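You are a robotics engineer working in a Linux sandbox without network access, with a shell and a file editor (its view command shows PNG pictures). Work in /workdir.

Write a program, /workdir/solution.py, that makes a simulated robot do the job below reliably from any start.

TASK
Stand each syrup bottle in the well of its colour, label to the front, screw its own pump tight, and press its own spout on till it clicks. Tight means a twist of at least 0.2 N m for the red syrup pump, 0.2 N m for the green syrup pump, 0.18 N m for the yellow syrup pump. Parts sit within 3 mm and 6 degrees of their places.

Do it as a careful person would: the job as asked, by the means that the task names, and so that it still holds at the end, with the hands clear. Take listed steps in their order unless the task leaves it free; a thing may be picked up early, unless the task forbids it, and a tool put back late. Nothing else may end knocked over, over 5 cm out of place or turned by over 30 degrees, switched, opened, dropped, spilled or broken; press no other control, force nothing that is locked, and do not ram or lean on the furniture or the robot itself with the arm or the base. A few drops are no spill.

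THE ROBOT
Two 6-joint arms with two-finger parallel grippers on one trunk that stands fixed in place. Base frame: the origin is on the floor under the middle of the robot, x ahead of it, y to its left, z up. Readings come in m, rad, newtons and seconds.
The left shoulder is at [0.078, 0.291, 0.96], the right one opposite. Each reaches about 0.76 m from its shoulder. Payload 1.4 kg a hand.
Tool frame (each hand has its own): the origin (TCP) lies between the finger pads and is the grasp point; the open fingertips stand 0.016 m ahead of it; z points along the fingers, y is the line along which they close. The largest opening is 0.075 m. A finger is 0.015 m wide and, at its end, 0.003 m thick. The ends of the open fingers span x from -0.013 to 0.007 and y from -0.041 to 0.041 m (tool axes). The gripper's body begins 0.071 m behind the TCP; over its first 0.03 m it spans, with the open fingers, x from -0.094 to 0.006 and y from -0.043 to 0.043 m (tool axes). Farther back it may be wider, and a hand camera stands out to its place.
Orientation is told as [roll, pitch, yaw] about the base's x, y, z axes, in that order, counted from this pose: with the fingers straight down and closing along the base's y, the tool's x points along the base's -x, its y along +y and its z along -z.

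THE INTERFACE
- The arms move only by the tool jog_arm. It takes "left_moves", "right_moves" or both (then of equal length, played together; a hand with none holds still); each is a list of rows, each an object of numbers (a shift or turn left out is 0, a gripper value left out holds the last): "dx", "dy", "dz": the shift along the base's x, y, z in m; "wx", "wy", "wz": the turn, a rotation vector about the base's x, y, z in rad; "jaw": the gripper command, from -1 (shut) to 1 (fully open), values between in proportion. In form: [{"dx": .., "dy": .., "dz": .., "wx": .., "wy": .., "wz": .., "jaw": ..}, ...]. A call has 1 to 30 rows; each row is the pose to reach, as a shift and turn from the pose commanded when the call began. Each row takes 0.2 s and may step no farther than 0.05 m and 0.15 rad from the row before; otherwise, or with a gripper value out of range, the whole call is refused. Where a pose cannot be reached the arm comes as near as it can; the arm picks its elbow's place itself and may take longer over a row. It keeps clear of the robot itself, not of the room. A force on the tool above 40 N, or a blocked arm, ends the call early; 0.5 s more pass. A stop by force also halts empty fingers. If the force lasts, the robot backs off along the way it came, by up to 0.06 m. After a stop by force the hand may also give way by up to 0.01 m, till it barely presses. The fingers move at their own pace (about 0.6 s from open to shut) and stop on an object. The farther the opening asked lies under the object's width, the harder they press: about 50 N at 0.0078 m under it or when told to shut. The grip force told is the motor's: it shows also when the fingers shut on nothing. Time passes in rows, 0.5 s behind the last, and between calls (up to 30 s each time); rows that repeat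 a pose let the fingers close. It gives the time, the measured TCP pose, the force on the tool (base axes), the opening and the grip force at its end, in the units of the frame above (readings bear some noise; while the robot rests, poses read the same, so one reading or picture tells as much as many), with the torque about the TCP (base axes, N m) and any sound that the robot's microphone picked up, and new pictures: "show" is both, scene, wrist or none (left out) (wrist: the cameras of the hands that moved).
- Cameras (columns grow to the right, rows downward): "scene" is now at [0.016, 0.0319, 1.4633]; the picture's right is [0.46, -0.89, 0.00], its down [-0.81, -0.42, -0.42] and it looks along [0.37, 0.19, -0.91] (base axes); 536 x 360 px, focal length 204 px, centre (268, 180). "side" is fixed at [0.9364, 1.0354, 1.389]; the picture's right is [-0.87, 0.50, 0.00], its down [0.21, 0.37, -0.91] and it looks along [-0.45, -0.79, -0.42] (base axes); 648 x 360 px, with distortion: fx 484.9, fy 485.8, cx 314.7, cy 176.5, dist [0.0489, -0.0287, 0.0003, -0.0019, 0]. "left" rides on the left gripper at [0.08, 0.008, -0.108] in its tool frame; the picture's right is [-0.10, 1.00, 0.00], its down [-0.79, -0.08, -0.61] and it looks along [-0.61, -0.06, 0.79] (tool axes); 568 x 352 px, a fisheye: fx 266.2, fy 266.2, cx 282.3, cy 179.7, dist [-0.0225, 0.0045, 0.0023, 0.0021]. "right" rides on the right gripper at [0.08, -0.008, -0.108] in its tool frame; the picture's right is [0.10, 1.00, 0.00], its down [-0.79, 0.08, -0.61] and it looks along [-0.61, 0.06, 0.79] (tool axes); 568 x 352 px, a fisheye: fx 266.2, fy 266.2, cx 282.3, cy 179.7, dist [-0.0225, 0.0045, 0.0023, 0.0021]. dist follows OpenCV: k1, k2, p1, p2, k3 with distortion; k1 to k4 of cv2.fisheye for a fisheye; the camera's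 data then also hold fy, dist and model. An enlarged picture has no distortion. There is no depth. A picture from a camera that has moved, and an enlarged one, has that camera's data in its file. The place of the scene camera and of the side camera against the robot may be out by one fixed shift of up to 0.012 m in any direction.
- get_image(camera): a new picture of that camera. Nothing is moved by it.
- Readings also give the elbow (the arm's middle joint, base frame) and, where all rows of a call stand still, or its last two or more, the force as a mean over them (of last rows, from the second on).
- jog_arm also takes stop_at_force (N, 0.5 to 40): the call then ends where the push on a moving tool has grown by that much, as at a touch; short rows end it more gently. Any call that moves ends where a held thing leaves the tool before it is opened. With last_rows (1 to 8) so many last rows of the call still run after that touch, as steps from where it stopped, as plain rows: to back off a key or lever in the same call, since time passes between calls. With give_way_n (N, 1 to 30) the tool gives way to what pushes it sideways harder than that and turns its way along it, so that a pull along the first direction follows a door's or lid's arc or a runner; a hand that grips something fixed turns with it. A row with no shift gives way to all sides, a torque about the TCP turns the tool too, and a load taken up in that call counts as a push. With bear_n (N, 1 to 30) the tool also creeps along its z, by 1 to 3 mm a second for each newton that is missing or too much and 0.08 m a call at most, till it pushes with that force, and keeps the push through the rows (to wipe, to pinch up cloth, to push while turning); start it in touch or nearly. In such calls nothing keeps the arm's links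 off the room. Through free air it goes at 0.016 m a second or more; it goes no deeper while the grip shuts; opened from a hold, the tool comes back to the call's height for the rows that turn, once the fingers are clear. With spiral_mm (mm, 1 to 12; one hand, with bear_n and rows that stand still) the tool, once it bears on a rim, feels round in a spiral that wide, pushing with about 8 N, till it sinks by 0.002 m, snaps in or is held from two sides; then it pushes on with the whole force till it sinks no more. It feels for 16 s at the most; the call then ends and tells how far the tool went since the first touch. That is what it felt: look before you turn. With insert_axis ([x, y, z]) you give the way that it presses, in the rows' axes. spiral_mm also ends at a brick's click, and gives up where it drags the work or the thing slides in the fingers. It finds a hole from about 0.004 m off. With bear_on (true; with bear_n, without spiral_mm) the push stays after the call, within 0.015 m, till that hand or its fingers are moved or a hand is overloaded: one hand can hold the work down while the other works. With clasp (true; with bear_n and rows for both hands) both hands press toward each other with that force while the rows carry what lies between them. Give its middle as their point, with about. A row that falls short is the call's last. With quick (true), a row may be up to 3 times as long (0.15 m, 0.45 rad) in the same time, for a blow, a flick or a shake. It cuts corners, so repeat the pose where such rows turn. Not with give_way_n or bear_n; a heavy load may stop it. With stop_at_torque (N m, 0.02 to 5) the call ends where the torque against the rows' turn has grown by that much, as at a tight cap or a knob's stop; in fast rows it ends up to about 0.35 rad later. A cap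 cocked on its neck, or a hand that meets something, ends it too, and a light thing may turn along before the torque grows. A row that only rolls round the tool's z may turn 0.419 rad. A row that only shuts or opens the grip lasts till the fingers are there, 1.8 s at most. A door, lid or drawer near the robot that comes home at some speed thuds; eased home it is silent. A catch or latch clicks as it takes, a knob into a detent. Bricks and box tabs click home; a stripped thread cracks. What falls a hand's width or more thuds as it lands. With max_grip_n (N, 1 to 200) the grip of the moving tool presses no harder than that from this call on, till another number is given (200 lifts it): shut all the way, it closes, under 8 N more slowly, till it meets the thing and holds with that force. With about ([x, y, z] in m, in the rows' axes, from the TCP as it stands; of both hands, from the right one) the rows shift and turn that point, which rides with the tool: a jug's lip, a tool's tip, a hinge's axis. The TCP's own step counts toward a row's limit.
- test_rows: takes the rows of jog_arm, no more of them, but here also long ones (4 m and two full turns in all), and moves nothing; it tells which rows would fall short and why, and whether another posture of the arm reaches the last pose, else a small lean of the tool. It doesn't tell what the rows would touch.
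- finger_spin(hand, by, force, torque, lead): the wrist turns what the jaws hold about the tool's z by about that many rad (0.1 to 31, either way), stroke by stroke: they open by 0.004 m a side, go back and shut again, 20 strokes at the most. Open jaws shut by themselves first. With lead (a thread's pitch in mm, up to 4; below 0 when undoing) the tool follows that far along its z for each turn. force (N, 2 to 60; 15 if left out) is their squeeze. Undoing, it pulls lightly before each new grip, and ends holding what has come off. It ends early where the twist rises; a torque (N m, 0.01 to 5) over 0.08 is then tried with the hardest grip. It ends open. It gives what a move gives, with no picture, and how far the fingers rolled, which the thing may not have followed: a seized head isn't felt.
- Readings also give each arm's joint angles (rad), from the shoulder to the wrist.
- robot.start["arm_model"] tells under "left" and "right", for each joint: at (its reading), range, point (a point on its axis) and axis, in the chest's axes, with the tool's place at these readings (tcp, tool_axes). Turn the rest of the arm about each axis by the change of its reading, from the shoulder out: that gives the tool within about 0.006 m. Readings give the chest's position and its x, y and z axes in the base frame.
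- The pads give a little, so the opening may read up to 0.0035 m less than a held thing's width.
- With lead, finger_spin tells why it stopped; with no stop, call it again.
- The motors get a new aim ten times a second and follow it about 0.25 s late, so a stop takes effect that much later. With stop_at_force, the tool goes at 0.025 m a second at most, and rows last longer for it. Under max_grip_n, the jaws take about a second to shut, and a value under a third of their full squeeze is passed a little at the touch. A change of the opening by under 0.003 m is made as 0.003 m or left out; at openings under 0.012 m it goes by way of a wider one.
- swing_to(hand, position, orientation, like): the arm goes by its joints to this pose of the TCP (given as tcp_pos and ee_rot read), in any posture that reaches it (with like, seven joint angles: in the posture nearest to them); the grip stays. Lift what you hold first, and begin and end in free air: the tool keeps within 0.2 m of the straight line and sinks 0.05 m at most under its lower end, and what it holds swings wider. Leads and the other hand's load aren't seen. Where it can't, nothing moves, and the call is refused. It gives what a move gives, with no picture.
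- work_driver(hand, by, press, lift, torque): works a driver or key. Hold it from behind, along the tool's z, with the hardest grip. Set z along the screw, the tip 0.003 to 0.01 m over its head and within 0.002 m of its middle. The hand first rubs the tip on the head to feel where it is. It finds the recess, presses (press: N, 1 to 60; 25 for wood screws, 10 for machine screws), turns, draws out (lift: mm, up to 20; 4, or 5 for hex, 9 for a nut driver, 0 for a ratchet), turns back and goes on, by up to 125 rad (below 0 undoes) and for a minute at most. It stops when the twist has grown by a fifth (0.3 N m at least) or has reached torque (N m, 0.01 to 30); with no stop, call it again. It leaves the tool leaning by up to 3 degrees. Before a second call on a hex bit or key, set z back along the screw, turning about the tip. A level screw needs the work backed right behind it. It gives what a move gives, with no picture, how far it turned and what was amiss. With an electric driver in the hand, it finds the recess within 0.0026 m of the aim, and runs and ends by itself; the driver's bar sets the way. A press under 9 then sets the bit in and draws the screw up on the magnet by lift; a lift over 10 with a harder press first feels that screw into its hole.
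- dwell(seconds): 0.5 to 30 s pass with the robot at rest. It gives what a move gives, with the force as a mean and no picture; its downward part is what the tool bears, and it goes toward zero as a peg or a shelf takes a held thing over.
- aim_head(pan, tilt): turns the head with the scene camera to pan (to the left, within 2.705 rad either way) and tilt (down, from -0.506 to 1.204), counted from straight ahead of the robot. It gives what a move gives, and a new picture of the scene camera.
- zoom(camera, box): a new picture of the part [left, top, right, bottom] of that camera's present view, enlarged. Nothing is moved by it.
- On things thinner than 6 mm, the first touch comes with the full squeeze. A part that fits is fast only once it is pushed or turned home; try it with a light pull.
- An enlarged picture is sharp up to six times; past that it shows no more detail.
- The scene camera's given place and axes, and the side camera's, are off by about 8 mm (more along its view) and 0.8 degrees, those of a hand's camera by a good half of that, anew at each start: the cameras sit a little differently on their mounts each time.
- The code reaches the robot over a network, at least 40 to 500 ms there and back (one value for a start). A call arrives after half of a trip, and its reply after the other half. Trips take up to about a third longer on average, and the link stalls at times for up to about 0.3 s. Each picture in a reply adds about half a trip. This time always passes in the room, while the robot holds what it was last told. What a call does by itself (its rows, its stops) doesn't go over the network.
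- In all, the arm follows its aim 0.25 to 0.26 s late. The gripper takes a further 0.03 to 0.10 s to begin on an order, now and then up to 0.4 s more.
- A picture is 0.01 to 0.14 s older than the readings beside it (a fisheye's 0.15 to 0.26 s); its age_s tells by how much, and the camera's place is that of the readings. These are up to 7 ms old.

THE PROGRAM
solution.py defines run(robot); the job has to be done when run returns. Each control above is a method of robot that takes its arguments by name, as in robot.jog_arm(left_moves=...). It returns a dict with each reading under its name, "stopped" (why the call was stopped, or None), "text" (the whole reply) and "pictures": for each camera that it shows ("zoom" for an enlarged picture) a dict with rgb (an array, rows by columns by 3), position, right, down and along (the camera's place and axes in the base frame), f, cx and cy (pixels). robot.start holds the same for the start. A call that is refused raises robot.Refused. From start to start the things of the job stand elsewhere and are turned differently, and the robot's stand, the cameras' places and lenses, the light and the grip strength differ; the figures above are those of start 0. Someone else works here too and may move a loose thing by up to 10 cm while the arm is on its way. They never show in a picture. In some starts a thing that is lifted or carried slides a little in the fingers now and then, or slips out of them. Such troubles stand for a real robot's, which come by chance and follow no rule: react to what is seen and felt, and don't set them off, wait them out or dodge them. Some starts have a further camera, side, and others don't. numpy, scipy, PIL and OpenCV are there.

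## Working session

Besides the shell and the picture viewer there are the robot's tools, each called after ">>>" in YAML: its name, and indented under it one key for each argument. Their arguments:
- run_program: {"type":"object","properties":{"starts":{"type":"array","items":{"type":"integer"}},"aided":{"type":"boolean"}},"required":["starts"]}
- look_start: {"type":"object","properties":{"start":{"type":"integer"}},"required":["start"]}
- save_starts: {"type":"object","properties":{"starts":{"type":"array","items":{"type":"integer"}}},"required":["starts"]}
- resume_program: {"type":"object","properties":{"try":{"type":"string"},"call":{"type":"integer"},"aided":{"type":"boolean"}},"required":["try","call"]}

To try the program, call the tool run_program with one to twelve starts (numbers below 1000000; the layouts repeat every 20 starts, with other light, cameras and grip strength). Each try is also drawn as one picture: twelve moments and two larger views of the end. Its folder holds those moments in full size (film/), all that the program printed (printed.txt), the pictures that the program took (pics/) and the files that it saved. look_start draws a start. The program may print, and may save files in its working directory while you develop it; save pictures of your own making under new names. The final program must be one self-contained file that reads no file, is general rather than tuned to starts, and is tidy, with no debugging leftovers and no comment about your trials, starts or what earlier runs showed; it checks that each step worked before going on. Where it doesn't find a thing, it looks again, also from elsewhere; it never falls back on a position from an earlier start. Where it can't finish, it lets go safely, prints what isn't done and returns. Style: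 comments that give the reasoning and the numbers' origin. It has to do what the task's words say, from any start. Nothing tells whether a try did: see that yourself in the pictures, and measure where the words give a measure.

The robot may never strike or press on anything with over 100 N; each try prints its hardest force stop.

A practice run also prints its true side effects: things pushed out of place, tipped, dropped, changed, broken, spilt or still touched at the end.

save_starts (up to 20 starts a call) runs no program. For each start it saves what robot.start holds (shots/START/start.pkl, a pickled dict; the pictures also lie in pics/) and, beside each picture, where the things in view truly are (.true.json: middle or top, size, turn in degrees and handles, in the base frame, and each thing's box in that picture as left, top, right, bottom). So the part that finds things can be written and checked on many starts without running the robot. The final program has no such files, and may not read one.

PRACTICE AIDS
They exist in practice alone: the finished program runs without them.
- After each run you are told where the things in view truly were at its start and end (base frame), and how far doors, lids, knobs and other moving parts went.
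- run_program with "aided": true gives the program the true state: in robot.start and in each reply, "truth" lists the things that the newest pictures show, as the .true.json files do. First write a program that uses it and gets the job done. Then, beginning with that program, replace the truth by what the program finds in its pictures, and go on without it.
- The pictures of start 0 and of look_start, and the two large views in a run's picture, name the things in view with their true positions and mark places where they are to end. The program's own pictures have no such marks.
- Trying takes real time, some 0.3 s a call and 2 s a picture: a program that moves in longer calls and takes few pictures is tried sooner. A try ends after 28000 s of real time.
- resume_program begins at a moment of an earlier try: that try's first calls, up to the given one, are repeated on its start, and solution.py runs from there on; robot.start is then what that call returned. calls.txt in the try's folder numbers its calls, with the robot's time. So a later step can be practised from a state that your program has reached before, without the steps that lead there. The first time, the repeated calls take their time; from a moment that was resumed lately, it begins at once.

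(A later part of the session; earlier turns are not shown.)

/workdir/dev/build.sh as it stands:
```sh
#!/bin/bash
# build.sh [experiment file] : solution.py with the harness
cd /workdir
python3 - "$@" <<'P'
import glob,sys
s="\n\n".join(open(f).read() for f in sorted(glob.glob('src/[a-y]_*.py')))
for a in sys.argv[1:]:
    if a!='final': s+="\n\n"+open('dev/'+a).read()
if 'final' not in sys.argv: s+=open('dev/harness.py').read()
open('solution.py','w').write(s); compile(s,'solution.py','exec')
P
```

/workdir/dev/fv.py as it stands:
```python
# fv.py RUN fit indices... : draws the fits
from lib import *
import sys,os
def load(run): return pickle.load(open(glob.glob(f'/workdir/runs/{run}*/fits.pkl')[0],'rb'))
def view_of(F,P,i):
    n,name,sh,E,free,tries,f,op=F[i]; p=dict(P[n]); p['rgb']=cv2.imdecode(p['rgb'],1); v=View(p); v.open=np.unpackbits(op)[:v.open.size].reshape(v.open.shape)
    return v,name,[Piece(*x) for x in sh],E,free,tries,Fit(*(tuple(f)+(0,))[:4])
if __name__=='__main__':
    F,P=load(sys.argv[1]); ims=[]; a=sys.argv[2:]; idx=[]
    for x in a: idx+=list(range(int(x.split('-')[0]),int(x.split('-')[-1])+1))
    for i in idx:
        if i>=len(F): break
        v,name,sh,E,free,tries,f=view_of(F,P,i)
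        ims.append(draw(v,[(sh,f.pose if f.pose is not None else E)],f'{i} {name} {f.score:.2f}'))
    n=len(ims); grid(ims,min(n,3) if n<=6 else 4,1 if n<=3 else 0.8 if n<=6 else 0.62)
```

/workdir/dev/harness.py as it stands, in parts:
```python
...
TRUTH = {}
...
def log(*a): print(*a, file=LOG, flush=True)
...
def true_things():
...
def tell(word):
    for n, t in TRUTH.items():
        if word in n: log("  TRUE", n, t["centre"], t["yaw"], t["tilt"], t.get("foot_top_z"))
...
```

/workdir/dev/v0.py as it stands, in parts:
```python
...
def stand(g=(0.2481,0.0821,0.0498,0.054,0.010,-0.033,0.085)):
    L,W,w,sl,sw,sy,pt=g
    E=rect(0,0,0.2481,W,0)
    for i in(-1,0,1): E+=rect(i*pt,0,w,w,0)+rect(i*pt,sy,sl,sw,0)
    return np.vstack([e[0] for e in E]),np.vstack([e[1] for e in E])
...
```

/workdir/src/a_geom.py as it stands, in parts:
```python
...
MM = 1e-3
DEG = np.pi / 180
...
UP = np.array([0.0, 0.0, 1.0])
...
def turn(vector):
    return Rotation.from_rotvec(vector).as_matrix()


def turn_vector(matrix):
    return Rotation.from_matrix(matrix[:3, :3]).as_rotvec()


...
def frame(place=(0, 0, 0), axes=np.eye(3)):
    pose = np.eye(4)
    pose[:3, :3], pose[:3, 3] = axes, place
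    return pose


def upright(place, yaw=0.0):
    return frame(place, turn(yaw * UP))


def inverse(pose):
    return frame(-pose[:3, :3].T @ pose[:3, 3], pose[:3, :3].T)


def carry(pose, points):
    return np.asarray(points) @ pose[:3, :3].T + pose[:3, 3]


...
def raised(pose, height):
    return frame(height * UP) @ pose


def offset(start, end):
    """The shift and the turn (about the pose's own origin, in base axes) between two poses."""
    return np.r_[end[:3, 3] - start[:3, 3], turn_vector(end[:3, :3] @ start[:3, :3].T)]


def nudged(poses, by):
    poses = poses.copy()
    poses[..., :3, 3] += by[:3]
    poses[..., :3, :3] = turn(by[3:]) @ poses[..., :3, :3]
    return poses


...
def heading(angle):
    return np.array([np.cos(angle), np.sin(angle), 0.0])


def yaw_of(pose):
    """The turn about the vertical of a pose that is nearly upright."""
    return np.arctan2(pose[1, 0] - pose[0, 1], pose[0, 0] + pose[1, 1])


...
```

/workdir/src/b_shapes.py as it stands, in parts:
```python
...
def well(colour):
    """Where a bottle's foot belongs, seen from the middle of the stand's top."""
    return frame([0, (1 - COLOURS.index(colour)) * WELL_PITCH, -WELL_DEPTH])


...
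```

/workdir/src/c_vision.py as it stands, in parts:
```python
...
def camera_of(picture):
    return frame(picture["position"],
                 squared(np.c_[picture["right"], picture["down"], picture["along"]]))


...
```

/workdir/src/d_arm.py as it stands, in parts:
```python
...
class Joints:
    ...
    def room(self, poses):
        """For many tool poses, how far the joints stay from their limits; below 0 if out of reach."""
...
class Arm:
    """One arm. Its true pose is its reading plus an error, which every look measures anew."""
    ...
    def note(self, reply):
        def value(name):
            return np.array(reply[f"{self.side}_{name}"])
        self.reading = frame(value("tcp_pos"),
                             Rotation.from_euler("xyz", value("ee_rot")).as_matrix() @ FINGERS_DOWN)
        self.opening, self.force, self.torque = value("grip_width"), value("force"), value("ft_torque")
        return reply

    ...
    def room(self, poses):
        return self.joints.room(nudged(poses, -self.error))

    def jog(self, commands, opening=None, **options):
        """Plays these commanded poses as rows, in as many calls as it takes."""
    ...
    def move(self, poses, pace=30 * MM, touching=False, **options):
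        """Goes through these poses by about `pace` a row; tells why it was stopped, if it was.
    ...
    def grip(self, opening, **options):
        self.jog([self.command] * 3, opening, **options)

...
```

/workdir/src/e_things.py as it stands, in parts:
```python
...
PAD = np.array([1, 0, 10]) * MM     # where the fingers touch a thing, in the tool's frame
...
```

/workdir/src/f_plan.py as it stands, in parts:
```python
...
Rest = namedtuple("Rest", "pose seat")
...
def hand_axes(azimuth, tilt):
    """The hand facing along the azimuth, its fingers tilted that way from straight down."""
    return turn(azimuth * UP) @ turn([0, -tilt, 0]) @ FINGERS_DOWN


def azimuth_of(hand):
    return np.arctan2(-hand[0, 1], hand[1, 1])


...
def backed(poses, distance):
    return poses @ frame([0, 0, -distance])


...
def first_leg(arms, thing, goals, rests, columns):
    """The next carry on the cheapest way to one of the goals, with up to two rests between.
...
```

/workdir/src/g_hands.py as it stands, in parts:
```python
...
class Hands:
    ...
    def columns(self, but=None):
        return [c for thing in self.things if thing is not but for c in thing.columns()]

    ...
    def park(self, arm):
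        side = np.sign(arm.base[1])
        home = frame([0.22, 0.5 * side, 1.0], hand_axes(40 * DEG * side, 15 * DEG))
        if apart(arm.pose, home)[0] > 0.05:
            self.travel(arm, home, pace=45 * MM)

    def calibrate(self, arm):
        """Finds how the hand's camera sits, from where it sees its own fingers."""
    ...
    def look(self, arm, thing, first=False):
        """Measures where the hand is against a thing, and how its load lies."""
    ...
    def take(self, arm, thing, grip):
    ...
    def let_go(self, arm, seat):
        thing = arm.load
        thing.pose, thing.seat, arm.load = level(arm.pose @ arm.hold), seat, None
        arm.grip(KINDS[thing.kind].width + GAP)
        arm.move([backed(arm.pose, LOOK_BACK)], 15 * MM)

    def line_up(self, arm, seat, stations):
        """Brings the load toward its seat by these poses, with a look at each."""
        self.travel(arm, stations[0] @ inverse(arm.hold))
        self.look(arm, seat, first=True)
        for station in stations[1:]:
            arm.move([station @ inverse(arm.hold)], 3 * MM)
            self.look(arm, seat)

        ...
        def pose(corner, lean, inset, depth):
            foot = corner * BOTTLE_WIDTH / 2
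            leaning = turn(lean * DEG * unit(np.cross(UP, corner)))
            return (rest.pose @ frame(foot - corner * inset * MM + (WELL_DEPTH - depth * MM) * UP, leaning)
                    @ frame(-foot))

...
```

```bash
cd /workdir && tail -3 runs/018_start0/calls.txt && cat > dev/x5.py <<'P'
def experiment(robot):
    log(list(robot.start.keys()))
    try: open('/workdir/shots/0/start.pkl','rb'); log('readable')
    except Exception as e: log(e)
    arm=Arm.__new__(Arm); arm.robot=robot; arm.side='right'; arm.error=np.zeros(6); arm.lag=np.zeros(6); arm.note(robot.start); arm.command=arm.reading
    arm.grip(0,max_grip_n=45)
    C=arm.command; pad=carry(C,PAD); a0=azimuth_of(arm.reading)
    def hand(z): return frame(pad)@upright((0,0,0),-z*DEG)@frame(-pad)@C
    for z in list(range(2,30,2))+list(range(30,75,5)):
        r=arm.jog([hand(z-1),hand(z)]+[hand(z)]*3)
        robot.get_image(camera='right')
        t=TRUTH
        log('z',z,'lag %.1f'%(z-(a0-azimuth_of(arm.reading))/DEG),arm.torque,r.get('right_mean force'),[t[n]['yaw'] for n in ('yellow syrup pump','yellow syrup bottle','syrup stand') if n in t],t['yellow syrup pump']['centre'],r['stopped'],[k for k in r if not k.startswith(('left','right','chest','head','time','text','pict','truth','stopped'))])
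    log(r['text'])
P
dev/build.sh x5.py
```

```text
190 366.9 s jog_arm
191 367.0 s zoom
192 368.8 s jog_arm
```

>>> resume_program:
  try: "018_start0"
  call: 192
  aided: true

```text
start 0: the program ran to its end; ended at 411 s after 47 calls; force stops 0; side effects: syrup pump yellow is still touched; picture: runs/019_start0/film.png
truly, at the start (base frame, m): syrup stand middle [0.437, 0.131, 0.749], turned -140.0 degrees; red syrup bottle middle [0.436, 0.424, 0.794], turned -83.0 degrees; green syrup bottle middle [0.531, 0.356, 0.794], turned -83.0 degrees; yellow syrup bottle middle [0.363, 0.334, 0.794], turned -83.0 degrees; red syrup pump middle [0.532, -0.193, 0.807], turned -90.0 degrees; red pump spout middle [0.36, -0.108, 0.745], turned -90.0 degrees; green syrup pump middle [0.362, -0.192, 0.807], turned -90.0 degrees; green pump spout middle [0.473, -0.108, 0.745], turned 173.0 degrees; yellow syrup pump middle [0.447, -0.192, 0.807], turned -90.0 degrees; yellow pump spout middle [0.53, -0.109, 0.745], turned -90.0 degrees; syrup bottle tray middle [0.442, 0.384, 0.735], turned -83.0 degrees; syrup pump tray middle [0.448, -0.15, 0.781], turned -90.0 degrees
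truly, at the end (base frame, m): syrup stand middle [0.463, 0.073, 0.749], turned 170.0 degrees; red syrup bottle middle [0.436, 0.424, 0.794], turned -83.0 degrees; green syrup bottle middle [0.531, 0.356, 0.794], turned -83.0 degrees; yellow syrup bottle middle [0.379, 0.086, 0.801], turned 167.0 degrees; red syrup pump middle [0.533, -0.193, 0.807], turned -90.0 degrees; red pump spout middle [0.361, -0.108, 0.745], turned -90.0 degrees; green syrup pump middle [0.363, -0.192, 0.807], turned -90.0 degrees; green pump spout middle [0.473, -0.108, 0.745], turned 173.0 degrees; yellow syrup pump middle [0.378, 0.085, 0.82], turned -83.0 degrees; yellow pump spout middle [0.531, -0.109, 0.745], turned -90.0 degrees; syrup pump tray middle [0.448, -0.15, 0.781], turned -90.0 degrees; syrup bottle tray middle [0.442, 0.384, 0.735], turned -83.0 degrees; syrup bar leaflet middle [0.774, 0.134, 0.863], turned -95.0 degrees
```

```bash
cd /workdir && grep -v '^  #' runs/019*/log.txt | grep -v '^  fit' | cut -c1-420 | head -120
```

```text
['stopped', 'text', 'time_s', 'left_tcp_pos', 'left_ee_rot', 'left_force', 'left_mean force', 'left_ft_torque', 'left_grip_width', 'left_gripper_force', 'left_joint angles', 'left_elbow', 'right_tcp_pos', 'right_ee_rot', 'right_force', 'right_mean force', 'right_ft_torque', 'right_grip_width', 'right_gripper_force', 'right_joint angles', 'right_elbow', "right joints allow a turn about the tool's z of", 'chest positio
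readable
z 2 lag 1.1 [-0.05  0.02  0.07] [2.38, 1.36, 3.18] [-32.0, -142.0, -140.0] [0.371, 0.076, 0.818] None []
z 4 lag 2.3 [-0.04  0.07  0.3 ] [0.35, -0.58, 0.99] [-32.0, -143.0, -140.0] [0.371, 0.076, 0.819] None []
z 6 lag 3.6 [-0.1   0.13  0.53] [1.02, -0.55, 1.04] [-33.0, -143.0, -140.0] [0.371, 0.076, 0.819] None []
z 8 lag 4.9 [-0.01  0.19  0.83] [2.11, 0.22, 3.25] [-33.0, -144.0, -140.0] [0.371, 0.076, 0.819] None []
z 10 lag 6.1 [0.02 0.25 0.98] [3.0, 0.32, 3.2] [-33.0, -144.0, -140.0] [0.371, 0.076, 0.818] None []
z 12 lag 6.1 [0.03 0.06 0.91] [0.9, -0.72, 0.2] [-35.0, -145.0, -141.0] [0.369, 0.079, 0.819] None []
z 14 lag 6.3 [0.03 0.09 0.98] [1.7, 0.09, 1.3] [-35.0, -145.0, -141.0] [0.369, 0.079, 0.818] None []
z 16 lag 5.8 [0.02 0.05 0.89] [1.9, 1.02, 1.47] [-35.0, -145.0, -141.0] [0.369, 0.079, 0.818] None []
z 18 lag 5.6 [0.04 0.01 0.88] [0.97, -0.32, 0.17] [-35.0, -145.0, -142.0] [0.369, 0.079, 0.818] None []
z 20 lag 5.8 [-0.02 -0.01  0.89] [2.1, 0.99, 2.34] [-35.0, -145.0, -142.0] [0.369, 0.079, 0.818] None []
z 22 lag 6.5 [-0.02  0.08  0.99] [2.59, 0.69, 3.05] [-35.0, -145.0, -142.0] [0.369, 0.079, 0.818] None []
z 24 lag 7.0 [0.02 0.05 1.08] [2.42, 0.96, 2.95] [-36.0, -146.0, -142.0] [0.369, 0.079, 0.818] None []
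z 26 lag 6.9 [-0.08 -0.13  1.01] [1.17, 2.37, 1.9] [-37.0, -148.0, -144.0] [0.367, 0.083, 0.818] None []
z 28 lag 7.2 [-0.07 -0.08  1.06] [1.37, 2.35, 1.65] [-38.0, -149.0, -145.0] [0.367, 0.084, 0.818] None []
z 30 lag 6.0 [-0.11 -0.1   0.89] [-0.48, 2.48, -0.07] [-41.0, -152.0, -148.0] [0.365, 0.087, 0.819] None []
z 35 lag 6.2 [-0.2  -0.05  0.86] [1.74, 3.81, 0.23] [-46.0, -156.0, -153.0] [0.367, 0.087, 0.819] None []
z 40 lag 4.7 [-0.18 -0.02  0.72] [2.96, 3.82, 0.16] [-52.0, -163.0, -159.0] [0.37, 0.087, 0.819] None []
z 45 lag 5.0 [-0.16 -0.02  0.69] [2.04, 2.62, 0.22] [-57.0, -167.0, -164.0] [0.372, 0.087, 0.819] None []
z 50 lag 4.9 [-0.15 -0.03  0.73] [2.94, 2.1, 0.02] [-62.0, -173.0, -169.0] [0.374, 0.086, 0.819] None []
z 55 lag 4.5 [-0.15 -0.03  0.69] [1.61, 0.45, -0.18] [-68.0, -178.0, -175.0] [0.375, 0.086, 0.819] None []
z 60 lag 4.5 [-0.12 -0.04  0.72] [3.31, 2.05, 0.09] [-73.0, 177.0, 180.0] [0.377, 0.085, 0.819] None []
z 65 lag 4.7 [-0.21 -0.04  0.76] [3.35, 2.06, -0.19] [-77.0, 172.0, 175.0] [0.376, 0.087, 0.82] None []
z 70 lag 4.5 [-0.15 -0.06  0.67] [2.3, 0.34, -0.23] [-83.0, 167.0, 170.0] [0.378, 0.085, 0.82] None []
time_s: 410.6
left_tcp_pos: [0.2217, 0.5129, 0.9952]
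left_ee_rot: [0.059, -0.227, 0.686]
left_force: [0.1, -0.2, -0.1]
left_mean force: [0.24, -0.2, -0.09]
left_ft_torque: [0.03, 0.01, -0.01]
left_grip_width: 0.0645
left_gripper_force: 0.0
left_joint angles: [-0.881, -0.068, 0.0, 1.819, 1.157, 1.587, -0.19]
left_elbow: [0.0609, 0.302, 1.223]
right_tcp_pos: [0.3819, 0.0769, 0.8639]
right_ee_rot: [0.023, -0.382, 0.421]
right_force: [1.7, 1.0, 0.0]
right_mean force: [2.3, 0.34, -0.23]
right_ft_torque: [-0.15, -0.06, 0.67]
right_grip_width: 0.0321
right_gripper_force: 47.1
right_joint angles: [0.876, 0.757, 0.0, 1.243, 0.784, 1.716, 0.424]
right_elbow: [0.1888, -0.145, 1.1521]
right joints allow a turn about the tool's z of: [1.571, -2.618]
chest position: [0.0001, 0.0002, 0.96]
chest axes: [[1.0, 0.0, -0.0001], [0.0, 1.0, 0.0], [0.0001, 0.0, 1.0]]
head pan, tilt: [0.201, 1.002]
```

```bash
cd /workdir && cat >> dev/harness.py <<'P'
def resumed(robot, n):
    now = robot.start
    robot.start = dict(pickle.load(open(f'/workdir/shots/{n}/start.pkl', 'rb')))
    H = Hands(robot)
    for a in H.arms: a.note(now); a.command = a.reading
    return H
def sounds(robot): return [l for l in robot.last['text'].split('\n') if not l.startswith(('left', 'right', 'chest', 'head', 'time'))], [k for k in robot.last if not k.startswith(('left', 'right', 'chest', 'head', 'time','text','stopped','pict','truth'))]
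P
cat > dev/x6.py <<'P'
def experiment(robot):
    H=resumed(robot,0); arm=H.arms[1]
    arm.move([backed(arm.pose,0.09)])
    for arm in H.arms[::-1]:
        if arm.side=='right': H.calibrate(arm)
        H.park(arm)
    robot.aim_head(pan=0.2,tilt=1.0)
    th=true_things(); H.things=list(th.values()); stand=th['stand']; c='yellow'
    th['rack'].pose=upright([0.447,-0.192,0.833],0)
    b=th['bottle',c]; p=th['pump',c]; s=th['spout',c]; b.seat=stand; p.seat=b; b.pose=stand.pose@well(c); p.pose=raised(b.pose,0.105)
    def rel(): return inverse(leg.rest.pose)@arm.pose@arm.hold
    def off(tag=''): log('off',tag,rel()[:3,3]*1e3,turn_vector(rel())/DEG,arm.force,arm.torque)
    def at(h,x=0,y=0): return leg.rest.pose@frame(np.array([x,y,h])*MM)@inverse(arm.hold)
    leg=first_leg(H.arms,s,[Rest(raised(p.pose,34.5*MM),p)],[],H.columns(s)); arm=leg.arm; log(arm.side,leg.grip)
    H.take(arm,s,leg.grip)
    H.line_up(arm,p,[raised(leg.rest.pose,h*MM) for h in (35,22,15)])
    log((inverse(b.pose)@p.pose)[:3,3]*1e3)
    leg=leg._replace(rest=Rest(upright(p.pose[:3,3]+34.5*MM*UP,yaw_of(stand.pose)),p))
    arm.move([at(12)],1*MM); H.look(arm,p); off(12)
    for h in (9,6,4,2,0,-2,-4,-6,-8,-10,-12):
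        r=arm.move([at(h)],1*MM,touching=True)
        off(h); log(sounds(robot))
        H.look(arm,p); off('seen')
        if r or arm.force[2]>30: break
    arm.move([at(0)],2*MM,touching=True)
    H.let_go(arm,p)
    H.look(arm,s,first=True); tell('yellow'); log((inverse(p.pose)@s.pose)[:3,3]*1e3)
P
dev/build.sh x6.py
```

```text
(no output)
```

>>> resume_program:
  try: "018_start0"
  call: 192
  aided: true

```text
start 0: the program ran to its end; ended at 455 s after 44 calls; force stops 1, the hardest at 47 N; side effects: syrup spout yellow is still touched; picture: runs/020_start0/film.png
truly, at the start (base frame, m): syrup stand middle [0.437, 0.131, 0.749], turned -140.0 degrees; red syrup bottle middle [0.436, 0.424, 0.794], turned -83.0 degrees; green syrup bottle middle [0.531, 0.356, 0.794], turned -83.0 degrees; yellow syrup bottle middle [0.363, 0.334, 0.794], turned -83.0 degrees; red syrup pump middle [0.532, -0.193, 0.807], turned -90.0 degrees; red pump spout middle [0.36, -0.108, 0.745], turned -90.0 degrees; green syrup pump middle [0.362, -0.192, 0.807], turned -90.0 degrees; green pump spout middle [0.473, -0.108, 0.745], turned 173.0 degrees; yellow syrup pump middle [0.447, -0.192, 0.807], turned -90.0 degrees; yellow pump spout middle [0.53, -0.109, 0.745], turned -90.0 degrees; syrup bottle tray middle [0.442, 0.384, 0.735], turned -83.0 degrees; syrup pump tray middle [0.448, -0.15, 0.781], turned -90.0 degrees
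truly, at the end (base frame, m): syrup stand middle [0.438, 0.129, 0.752], turned -140.0 degrees; red syrup bottle middle [0.436, 0.424, 0.794], turned -83.0 degrees; green syrup bottle middle [0.531, 0.356, 0.794], turned -83.0 degrees; yellow syrup bottle middle [0.378, 0.067, 0.803], turned -140.0 degrees; red syrup pump middle [0.534, -0.191, 0.807], turned -90.0 degrees; red pump spout middle [0.361, -0.107, 0.745], turned -90.0 degrees; green syrup pump middle [0.364, -0.191, 0.807], turned -90.0 degrees; green pump spout middle [0.473, -0.106, 0.745], turned 174.0 degrees; yellow syrup pump middle [0.381, 0.065, 0.822], turned -29.0 degrees; yellow pump spout middle [0.378, 0.064, 0.902], turned -142.0 degrees; syrup pump tray middle [0.449, -0.149, 0.781], turned -90.0 degrees; syrup bottle tray middle [0.442, 0.384, 0.735], turned -83.0 degrees; syrup bar leaflet middle [0.774, 0.134, 0.863], turned -95.0 degrees
CRASH 139, in run
    try: _run(Spy(robot))
         ~~~~^^^^^^^^^^^^
  File "solution.py", line 1071, in experiment
    H.look(arm,p); off('seen')
    ~~~~~~^^^^^^^
  File "solution.py", line 961, in look
    raise Lost(f"{guide} is not where it was")
<run_path>.Lost: the yellow pump is not where it was
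```

```bash
cd /workdir && grep -v '^  #' runs/020*/log.txt | cut -c1-200 | head -120
```

```text
  fit0 #4 calibrate  f666 score 0.96 shown 0.51 m 0.94 d [ 1.8   0.9  -1.95] [-0.06  0.12 -0.49] 0.14s
  fit1 #6 calibrate  f838 score 0.99 shown 0.47 m 0.97 d [ 1.68  0.8  -1.65] [-0.2   0.1  -0.68] 0.14s
left [[-0.59  0.64  0.49 -0.  ]
 [ 0.49  0.77 -0.41  0.  ]
 [-0.64  0.   -0.77  0.02]
 [ 0.    0.    0.    1.  ]]
  fit2 #10 fit the yellow spout f895 score 0.96 shown 1.00 m 0.86 d [  5.37  10.43 -17.54] [1.75 3.55 0.98] 0.24s
  fit3 #12 fit the yellow spout f1031 score 0.83 shown 1.00 m 0.82 d [2.1  0.91 1.15] [0.08 0.21 0.79] 0.15s
  fit4 #15 fit the yellow spout f836 score 0.73 shown 0.94 m 0.77 d [ 4.34 -2.83  1.19] [-0.02  0.37  0.47] 0.15s
  fit5 #24 check_load the yellow spout f915 score 0.59 shown 0.65 m 0.63 d [-2.62  4.66 -1.18] [-0.94  0.32 -3.09] 0.09s
  fit6 #26 check_load the yellow spout f325 score 0.59 shown 0.65 m 0.67 d [-0.52  0.83  0.25] [-0.1   0.11  1.04] 0.07s
  fit7 #26 fit the stand f325 score 0.61 shown 0.36 m 0.87 d [ 5.6  -8.19 11.54] [-0.38 -1.23 -1.67] 0.31s
  fit8 #26 fit the yellow pump f325 score 0.89 shown 1.00 m 0.85 d [ 1.93 -1.11 -0.66] [-0.07  0.03 -0.  ] 0.09s
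  fit9 #28 check_load the yellow spout f659 score 0.63 shown 0.66 m 0.69 d [-1.62  1.47  0.39] [-0.4   0.67 -0.87] 0.09s
  fit10 #28 fit the yellow pump f659 score 0.89 shown 1.00 m 0.77 d [-9.45 -5.79 -9.02] [-0.26  1.36  0.  ] 0.10s
  fit11 #30 check_load the yellow spout f692 score 0.65 shown 0.65 m 0.71 d [-0.72  0.46  0.18] [-0.2   0.35  0.02] 0.08s
  fit12 #30 fit the yellow pump f692 score 0.83 shown 0.96 m 0.85 d [0.37 0.16 0.52] [-0.17  0.53 -0.  ] 0.09s
[  1.93  -1.11 104.34]
  fit13 #32 check_load the yellow spout f669 score 0.68 shown 0.65 m 0.73 d [-0.08  0.06  0.02] [-0.19  0.04 -0.23] 0.10s
  fit14 #32 fit the yellow pump f669 score 0.83 shown 0.96 m 0.86 d [-0.25 -0.25 -0.39] [-0.07  0.23  0.  ] 0.11s
off 12 [-1.89 -0.94 13.36] [ 0.06 -0.54 -0.61] [0.  1.5 0.1] [ 0.01  0.02 -0.01]
off 9 [ 1.07 -2.35 11.18] [-0.38 -0.26 -0.13] [-0.2  0.3  0.2] [-0.01 -0.01  0.02]
(['stops so far: 1, the hardest at 47 N'], ['stops so far'])
  fit15 #34 check_load the yellow spout f669 score 0.66 shown 0.66 m 0.71 d [-0.1   0.07  0.04] [-0.08  0.06 -0.04] 0.08s
  fit16 #34 fit the yellow pump f669 score 0.82 shown 0.95 m 0.86 d [-0.18  0.36  0.01] [0.09 0.05 0.  ] 0.10s
off seen [-0.19 -2.93 11.35] [-0.5  -0.41 -0.09] [-0.2  0.3  0.2] [-0.01 -0.01  0.02]
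off 6 [ 2.21 -1.97  9.86] [-0.54 -0.56 -0.05] [-0.6  1.   4.8] [ 0.03  0.02 -0.04]
(['stops so far: 1, the hardest at 47 N'], ['stops so far'])
  fit17 #36 check_load the yellow spout f666 score 0.66 shown 0.66 m 0.71 d [-0.1   0.06  0.03] [-0.04  0.06 -0.01] 0.09s
  fit18 #36 fit the yellow pump f666 score 0.81 shown 0.94 m 0.85 d [ 0.86  0.67 -0.11] [-0.07  0.54 -0.  ] 0.10s
off seen [-0.58 -3.03 10.04] [-0.47 -1.16  0.  ] [-0.6  1.   4.8] [ 0.03  0.02 -0.04]
off 4 [ 4.91 -2.45  9.95] [-0.59 -1.47 -0.08] [-0.8  0.9  6.9] [0.04 0.   0.02]
(['stops so far: 1, the hardest at 47 N'], ['stops so far'])
  fit19 #38 check_load the yellow spout f652 score 0.68 shown 0.65 m 0.71 d [ 0.24 -0.16 -0.07] [-0.04 -0.14 -0.08] 0.09s
  fit20 #38 fit the yellow pump f652 score 0.79 shown 0.94 m 0.82 d [ 2.59  0.23 -0.09] [-0.13  1.67 -0.  ] 0.13s
off seen [-0.17 -3.26 10.01] [-0.41 -3.4  -0.09] [-0.8  0.9  6.9] [0.04 0.   0.02]
off 2 [ 5.07 -3.28 10.3 ] [-1.33 -1.84  0.08] [-2.9  4.3 12.2] [ 0.1  -0.09  0.  ]
(['stops so far: 1, the hardest at 47 N'], ['stops so far'])
  fit21 #40 check_load the yellow spout f648 score 0.65 shown 0.65 m 0.70 d [-0.06  0.09  0.05] [0.13 0.04 0.04] 0.09s
  fit22 #40 fit the yellow pump f648 score 0.78 shown 0.94 m 0.81 d [ 2.22 -0.12  0.34] [ 0.2   1.76 -0.  ] 0.10s
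off seen [ 0.02 -3.17 10.18] [-1.35 -3.63  0.09] [-2.9  4.3 12.2] [ 0.1  -0.09  0.  ]
off 0 [ 7.41 -3.22 10.54] [-1.58 -2.39 -0.11] [-3.2  5.5 15.6] [ 0.11 -0.05 -0.01]
(['stops so far: 1, the hardest at 47 N'], ['stops so far'])
  fit23 #42 check_load the yellow spout f634 score 0.62 shown 0.66 m 0.69 d [-0.03  0.   -0.02] [0.07 0.14 0.45] 0.09s
  fit24 #42 fit the yellow pump f634 score 0.79 shown 0.94 m 0.78 d [3.89 0.21 0.76] [0.19 2.14 0.  ] 0.11s
off seen [ 0.61 -3.37 10.13] [-1.65 -4.44  0.34] [-3.2  5.5 15.6] [ 0.11 -0.05 -0.01]
off -2 [12.64 -3.37 10.41] [-1.36 -3.77 -0.24] [-2.2  3.7 16.2] [ 0.11 -0.07  0.01]
(['stops so far: 1, the hardest at 47 N'], ['stops so far'])
  fit25 #44 check_load the yellow spout f614 score 0.62 shown 0.65 m 0.68 d [-0.05  0.05 -0.01] [ 0.21  0.18 -0.01] 0.08s
  fit26 #44 fit the yellow pump f614 score 0.02 shown 0.97 m 0.18 d [-0.61  0.65  0.71] [-0.23  0.13 -0.  ] 0.10s
Traceback (most recent call last):
  File "solution.py", line 1139, in run
    try: _run(Spy(robot))
         ~~~~^^^^^^^^^^^^
  File "solution.py", line 1071, in experiment
    H.look(arm,p); off('seen')
    ~~~~~~^^^^^^^
  File "solution.py", line 961, in look
    raise Lost(f"{guide} is not where it was")
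<run_path>.Lost: the yellow pump is not where it was
```

```bash
cd /workdir && grep '^  #' runs/020*/log.txt | cut -c1-250 | sed -n '7,22p'; cd dev; python3 fv.py 020 3 4 5 7 13 14
```

```text
  #11 t392 l n8 to [ 32.94 -14.35 -49.47] [1.47 3.31 0.52]  at [532.7 -83.9 781.1] w44.4 F [-0.8, 1.4, -0.2] T [-0.01, -0.04, 0.02]  
  #13 t395 l n7 to [ 17.87 -11.79 -26.41] [0.63 0.97 0.73] {'stop_at_force': 12} at [550.4 -97.2 755.7] w44.4 F [-0.2, -0.9, 0.6] T [-0.04, -0.05, 0.03]  
  #14 t396 l n5 to [ 4.61 -2.4  -8.63] [0.07 0.3  0.31] {'stop_at_force': 12} at [554.4 -98.  746.5] w44.4 F [-0.4, 0.4, 0.6] T [0.03, 0.01, 0.01]  
  #16 t399 l n10 to [ 4.76 -3.51  1.36] [-0.08  0.41  0.67]  at [554.4 -97.6 740.1] w44.4 F [0.6, -0.1, -1.0] T [0.01, -0.01, -0.02]  
  #17 t403 l n11 to [ 3.44 -2.92  5.47] [-0.78 -0.77  0.31]  at [ 577.6 -116.6  812.5] w44.2 F [-5.0, 3.5, 16.3] T [0.15, 0.01, 0.11] stopped in row 10 (left hand): the force on the tool passed its limit at 47 N (the readings are from after the stop)
  #18 t409 l n30 to [ -7.95   6.45 -28.08] [1.86 2.56 0.04]  at [ 563.  -103.6  769. ] w44.4 F [-0.8, 1.4, 0.6] T [0.07, -0.01, 0.03]  
  #19 t416 l n30 to [ -7.95   6.45 -28.08] [1.86 2.56 0.04]  at [552.1 -94.6 734.6] w44.4 F [0.7, -0.8, -1.6] T [-0.01, -0.05, -0.01]  
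  #20 t419 l n12 to [-2.39  1.93 -8.42] [0.56 0.77 0.01]  at [557.  -99.3 738.9] w44.4 F [-1.8, 1.1, 4.6] T [0.09, -0.01, 0.02]  
  #21 t422 l n10 to [ 1.62 -1.73  6.31] [-0.57 -0.24  0.2 ]  at [551.  -93.3 739.9] w44.4 F [-2.5, 1.6, 4.2] T [0.13, -0.03, 0.06]  
  #22 t423 l n3 to [0. 0. 0.] [0. 0. 0.] {'max_grip_n': 45} at [554.9 -98.3 740.9] w26.4 F [-1.9, 0.2, 4.5] T [0.03, 0.03, 0.03]  
  #23 t425 l n6 to [ 1.41 -2.46 23.6 ] [-0.6  -0.48 -0.07]  at [550.4 -95.  754.5] w26.4 F [0.4, -1.8, -1.1] T [-0.04, 0.01, 0.01]  
  #25 t430 l n20 to [-164.59  188.17  162.69] [  0.14  -1.53 -46.66]  at [389.6  87.  924.4] w26.4 F [-1.6, 1.2, 0.3] T [-0.02, 0.02, 0.01]  
  #27 t433 l n7 to [-7.06 -1.74 -4.11] [-0.59  1.04 -3.13]  at [386.1  87.7 921. ] w26.4 F [-0.4, 0.1, -0.7] T [0.03, -0.02, 0.03]  
  #29 t436 l n11 to [-12.35  -0.57 -17.77] [0.19 1.5  0.33]  at [370.9  88.3 902.1] w26.4 F [-1.7, -0.3, -0.1] T [0.01, 0.0, -0.03]  
  #31 t439 l n9 to [ 2.39 -4.53 -2.83] [-0.11  0.04  0.76]  at [372.7  83.3 900.3] w26.4 F [0.0, 1.5, 0.1] T [0.01, 0.02, -0.01]  
  #33 t441 l n8 to [ 0.54 -0.22 -3.97] [0.41 0.16 0.61]  at [372.5  80.9 898.2] w26.4 F [-0.2, 0.3, 0.2] T [-0.01, -0.01, 0.02]  
```

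View /workdir/tmp/a.png

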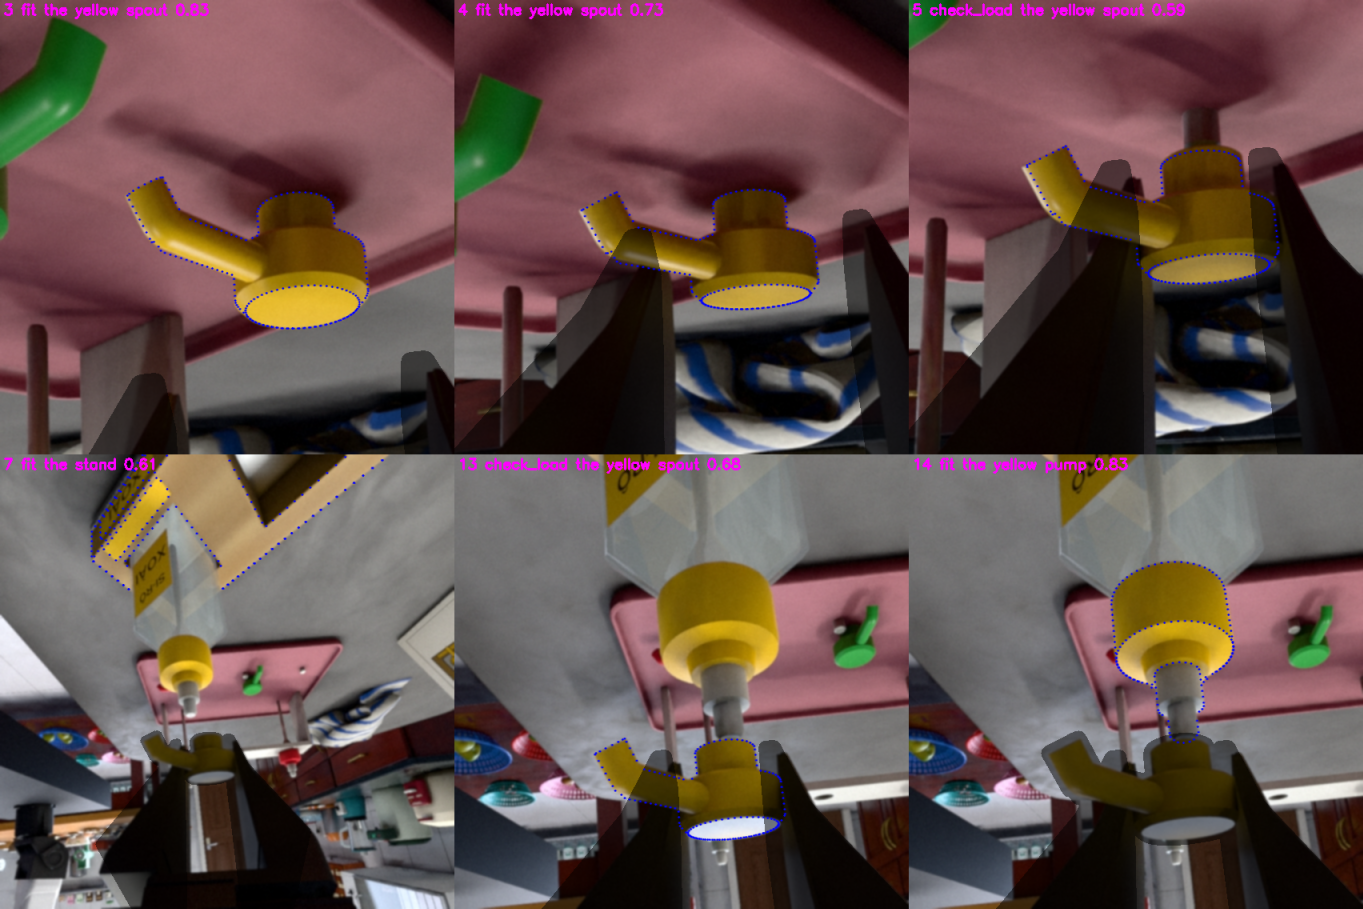

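```bash
cd /workdir/dev && cat > t13.py <<'P'
from fv import *
class R: pass
r=R(); r.start=pickle.load(open('../shots/0/start.pkl','rb')); a=Arm(r,'left')
print({k:np.array(v) for k,v in r.start['arm_model']['left'].items()})
F,P=load('020')
for n in (10,12,15,24):
    T=camera_of(P[n])@inverse(a.mount)
    print(n,T[:3,3],np.arccos(-T[2,2])/DEG,a.joints.room(T[None])/DEG, [ (a.joints.room(nudged(T,np.r_[d*heading(-0.68),0,0,0])[None])/DEG).round(1) for d in (0.005,0.01,0.02)])
P
python3 t13.py; cat ../runs/020*/calls.txt | tail -45 | head -24 | tr '\n' ';'; ls ../runs/020*/film
```

```text
{'at': array([0.4639, 0.1405, 0.    , 1.6828, 1.3125, 1.5615, 0.455 ]), 'range': array([[-2.5831,  3.0194],
       [-1.5359,  2.0595],
       [ 0.    ,  0.    ],
       [ 0.0349,  3.0543],
       [-1.5359,  1.5359],
       [ 0.0349,  3.1067],
       [-2.0595,  2.0595]]), 'point': array([[ 0.06  ,  0.3   , -0.0409],
       [ 0.0779,  0.291 ,  0.    ],
       [ 0.0779,  0.291 ,  0.    ],
       [ 0.111 ,  0.2745,  0.2614],
       [ 0.3365,  0.1616,  0.2583],
       [ 0.3722,  0.1438,  0.1845],
       [ 0.3369,  0.1611,  0.149 ]]), 'axis': array([[ 0.    ,  0.    , -1.    ],
       [ 0.4475,  0.8943,  0.    ],
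       [ 0.    ,  0.    ,  0.    ],
       [ 0.4475,  0.8943,  0.    ],
       [ 0.4475,  0.8943,  0.    ],
       [ 0.8943, -0.4474,  0.0057],
       [-0.001 ,  0.0108,  0.9999]]), 'slides': array([False, False, False, False, False, False, False]), 'tcp': array([0.2931, 0.1601, 0.0179]), 'tool_axes': array([[-1.    ,  0.0089, -0.0011],
       [ 0.0089,  0.9999, -0.0108],
       [ 0.001 , -0.0108, -0.9999]])}
10 [ 0.4972 -0.065   0.8302] 39.58698926125716 [43.7724] [array([41.7]), array([39.5]), array([35.])]
12 [ 0.5318 -0.0838  0.7811] 37.549378374508116 [24.2524] [array([21.2]), array([17.9]), array([10.4])]
15 [ 0.5534 -0.0975  0.7467] 35.96682548619442 [0.1913] [array([-7.7]), array([-20.]), array([-20.])]
24 [ 0.5496 -0.0945  0.7551] 33.082548011241386 [-11.8873] [array([-20.]), array([-20.]), array([-20.])]
192 368.8 s jog_arm;193 370.6 s jog_arm;194 374.3 s jog_arm;195 375.8 s jog_arm;196 375.9 s zoom;197 377.5 s jog_arm;198 377.6 s zoom;199 380.8 s jog_arm;200 381.9 s aim_head;201 389.2 s jog_arm;202 389.3 s zoom;203 391.9 s jog_arm;204 392.0 s zoom;205 394.8 s jog_arm;206 396.4 s jog_arm;207 396.5 s zoom;208 399.3 s jog_arm;209 402.6 s jog_arm;210 409.2 s jog_arm;211 415.9 s jog_arm;212 418.9 s jog_arm;213 421.5 s jog_arm;214 422.9 s jog_arm;215 424.8 s jog_arm;00_367s.png
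01_367s.png
02_382s.png
03_382s.png
04_403s.png
05_403s.png
06_425s.png
07_425s.png
08_449s.png
09_449s.png
10_455s.png
11_455s.png
```

```bash
cd /workdir && cat > dev/x7.py <<'P'
def jac(arm,q):
    J=arm.joints; T=np.eye(4); cols=[]
    for p,a,d in zip(J.points,J.axes,q):
        cols.append((carry(T,p),T[:3,:3]@a)); T=T@frame(p)@frame((0,0,0),turn(a*d))@frame(-p)
    T=T@J.tool
    return T,np.array([np.r_[np.cross(a,T[:3,3]-p),a] for p,a in cols]).T
def experiment(robot):
    H=Hands(robot); arm=H.arms[0]
    global log
    out=log; log=lambda *a:None
    P=frame([0.46,0.15,0.95],hand_axes(-30*DEG,25*DEG))
    arm.move([P]); arm.move([P])
    qs=lambda r:np.delete(np.array(r['left_joint angles']),2)
    q0=np.delete(np.array(robot.start['arm_model']['left']['at']),2)
    q=qs(robot.last)-q0; T,J=jac(arm,q); out(offset(T,arm.reading)); Ji=np.linalg.inv(J); C=arm.command; R0=arm.reading; rec=[]
    for j in range(6):
        step=(0.1,0.1,0.1,0.2,0.2,0.3)[j]*DEG; row=[]
        for k in list(range(1,9))+list(range(7,-9,-1))+list(range(-7,1)):
            dq=np.eye(6)[j]*k*step
            c=nudged(C,offset(T,jac(arm,q+dq)[0]))
            r=arm.jog([c]*3); e=(Ji@offset(R0,arm.reading)-dq)/DEG; rec.append((dq,qs(r),arm.reading,e)); row.append(e)
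        out('joint',j,'step',step/DEG); out(np.array(row).T.round(2))
    pickle.dump(rec,open('rec.pkl','wb'))
P
dev/build.sh x7.py
```

```text
(no output)
```

>>> run_program:
  starts: [0]
  aided: true

```text
start 0: the program ran to its end; ended at 237 s after 194 calls; force stops 0; side effects: none; picture: runs/021_start0/film.png
truly, at the start (base frame, m): syrup stand middle [0.437, 0.131, 0.749], turned -140.0 degrees; red syrup bottle middle [0.436, 0.424, 0.794], turned -83.0 degrees; green syrup bottle middle [0.531, 0.356, 0.794], turned -83.0 degrees; yellow syrup bottle middle [0.363, 0.334, 0.794], turned -83.0 degrees; red syrup pump middle [0.532, -0.193, 0.807], turned -90.0 degrees; red pump spout middle [0.36, -0.108, 0.745], turned -90.0 degrees; green syrup pump middle [0.362, -0.192, 0.807], turned -90.0 degrees; green pump spout middle [0.473, -0.108, 0.745], turned 173.0 degrees; yellow syrup pump middle [0.447, -0.192, 0.807], turned -90.0 degrees; yellow pump spout middle [0.53, -0.109, 0.745], turned -90.0 degrees; syrup bottle tray middle [0.442, 0.384, 0.735], turned -83.0 degrees; syrup pump tray middle [0.448, -0.15, 0.781], turned -90.0 degrees
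truly, at the end (base frame, m): syrup stand middle [0.437, 0.131, 0.749], turned -140.0 degrees; red syrup bottle middle [0.436, 0.424, 0.794], turned -83.0 degrees; green syrup bottle middle [0.531, 0.356, 0.794], turned -83.0 degrees; yellow syrup bottle middle [0.363, 0.334, 0.794], turned -83.0 degrees; red syrup pump middle [0.532, -0.193, 0.807], turned -90.0 degrees; red pump spout middle [0.36, -0.108, 0.745], turned -90.0 degrees; green syrup pump middle [0.362, -0.192, 0.807], turned -90.0 degrees; green pump spout middle [0.473, -0.108, 0.745], turned 173.0 degrees; yellow syrup pump middle [0.447, -0.192, 0.807], turned -90.0 degrees; yellow pump spout middle [0.53, -0.109, 0.745], turned -90.0 degrees; syrup bottle tray middle [0.442, 0.384, 0.735], turned -83.0 degrees; syrup bar leaflet middle [0.774, 0.134, 0.863], turned -95.0 degrees; syrup pump tray middle [0.448, -0.15, 0.781], turned -90.0 degrees
```

```bash
cd /workdir && python3 - <<'P'
import pickle,numpy as np,glob
rec=pickle.load(open(glob.glob('runs/021*/rec.pkl')[0],'rb'))
E=np.array([r[3] for r in rec]).reshape(6,32,6); Q=np.array([r[1] for r in rec]).reshape(6,32,6); D=np.array([r[0] for r in rec]).reshape(6,32,6)
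for j in range(6):
    print('joint',j,'cmd  ',' '.join('%4d'%round(x*100) for x in np.degrees(D[j,:,j])))
    print('        err  ',' '.join('%4d'%round(x*100) for x in E[j,:,j]))
    print('   others ptp',(np.ptp(E[j],axis=0)*100).round())
P
head -1 runs/021*/log.txt
```

```text
joint 0 cmd     10   20   30   40   50   60   70   80   70   60   50   40   30   20   10    0  -10  -20  -30  -40  -50  -60  -70  -80  -70  -60  -50  -40  -30  -20  -10    0
        err    -11   -1  -16   -7  -16   -6   -3  -13   -1   -6  -10    0   -7   -6   -9  -23  -13   -3  -15   -5    5   14   19   16    6    7    5    2   -2    5    3   -9
   others ptp [42. 24. 70. 70. 51. 32.]
joint 1 cmd     10   20   30   40   50   60   70   80   70   60   50   40   30   20   10    0  -10  -20  -30  -40  -50  -60  -70  -80  -70  -60  -50  -40  -30  -20  -10    0
        err      6  -13  -11  -15  -28  -15   -9  -18  -16   -3    9   20   34   41   51   54   64   69    2   17   27   35   44   56   43   36   28   20    7   -1   -2  -15
   others ptp [17. 97. 83. 28. 15. 18.]
joint 2 cmd     10   20   30   40   50   60   70   80   70   60   50   40   30   20   10    0  -10  -20  -30  -40  -50  -60  -70  -80  -70  -60  -50  -40  -30  -20  -10    0
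        err     24   26   39   23   18   42   32   31    3  -11    3    9   23   -5   20   28    2   10  -12  -22    5   31   25  -10   -7   44   44   63   54   -4  -10  -16
   others ptp [22. 50. 85. 25. 16. 19.]
joint 3 cmd     20   40   60   80  100  120  140  160  140  120  100   80   60   40   20    0  -20  -40  -60  -80 -100 -120 -140 -160 -140 -120 -100  -80  -60  -40  -20    0
        err    -84 -104  -74 -100 -120 -128  -92 -109  -84  -66  -36  -63  -42    4   12   -2   17   38   -5   17   20    3  -13    9  -34  -58  -75  -98 -114 -137  -83 -105
   others ptp [ 29.  24.  85. 175.  17.  19.]
joint 4 cmd     20   40   60   80  100  120  140  160  140  120  100   80   60   40   20    0  -20  -40  -60  -80 -100 -120 -140 -160 -140 -120 -100  -80  -60  -40  -20    0
        err    -47  -58  -76  -98  -61  -85  -87 -107  -83  -63  -56  -33  -15   -3   16   37   54   -5   15   35   27   26    5   37   19   -1  -23  -43  -63  -59  -75  -99
   others ptp [ 30.  28.  59.  33. 160.  18.]
joint 5 cmd     30   60   90  120  150  180  210  240  210  180  150  120   90   60   30    0  -30  -60  -90 -120 -150 -180 -210 -240 -210 -180 -150 -120  -90  -60  -30    0
        err    -68  -82  -81 -109 -107  -95  -96 -124  -94  -64  -36   -5   -2   30   21   26   45   -8   27   28    0   30   40    1  -25  -55  -82 -108  -82  -76 -107  -96
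   others ptp [ 19.  21.  71.  28.  51. 168.]
[-0. -0. -0. -0.  0. -0.]
```

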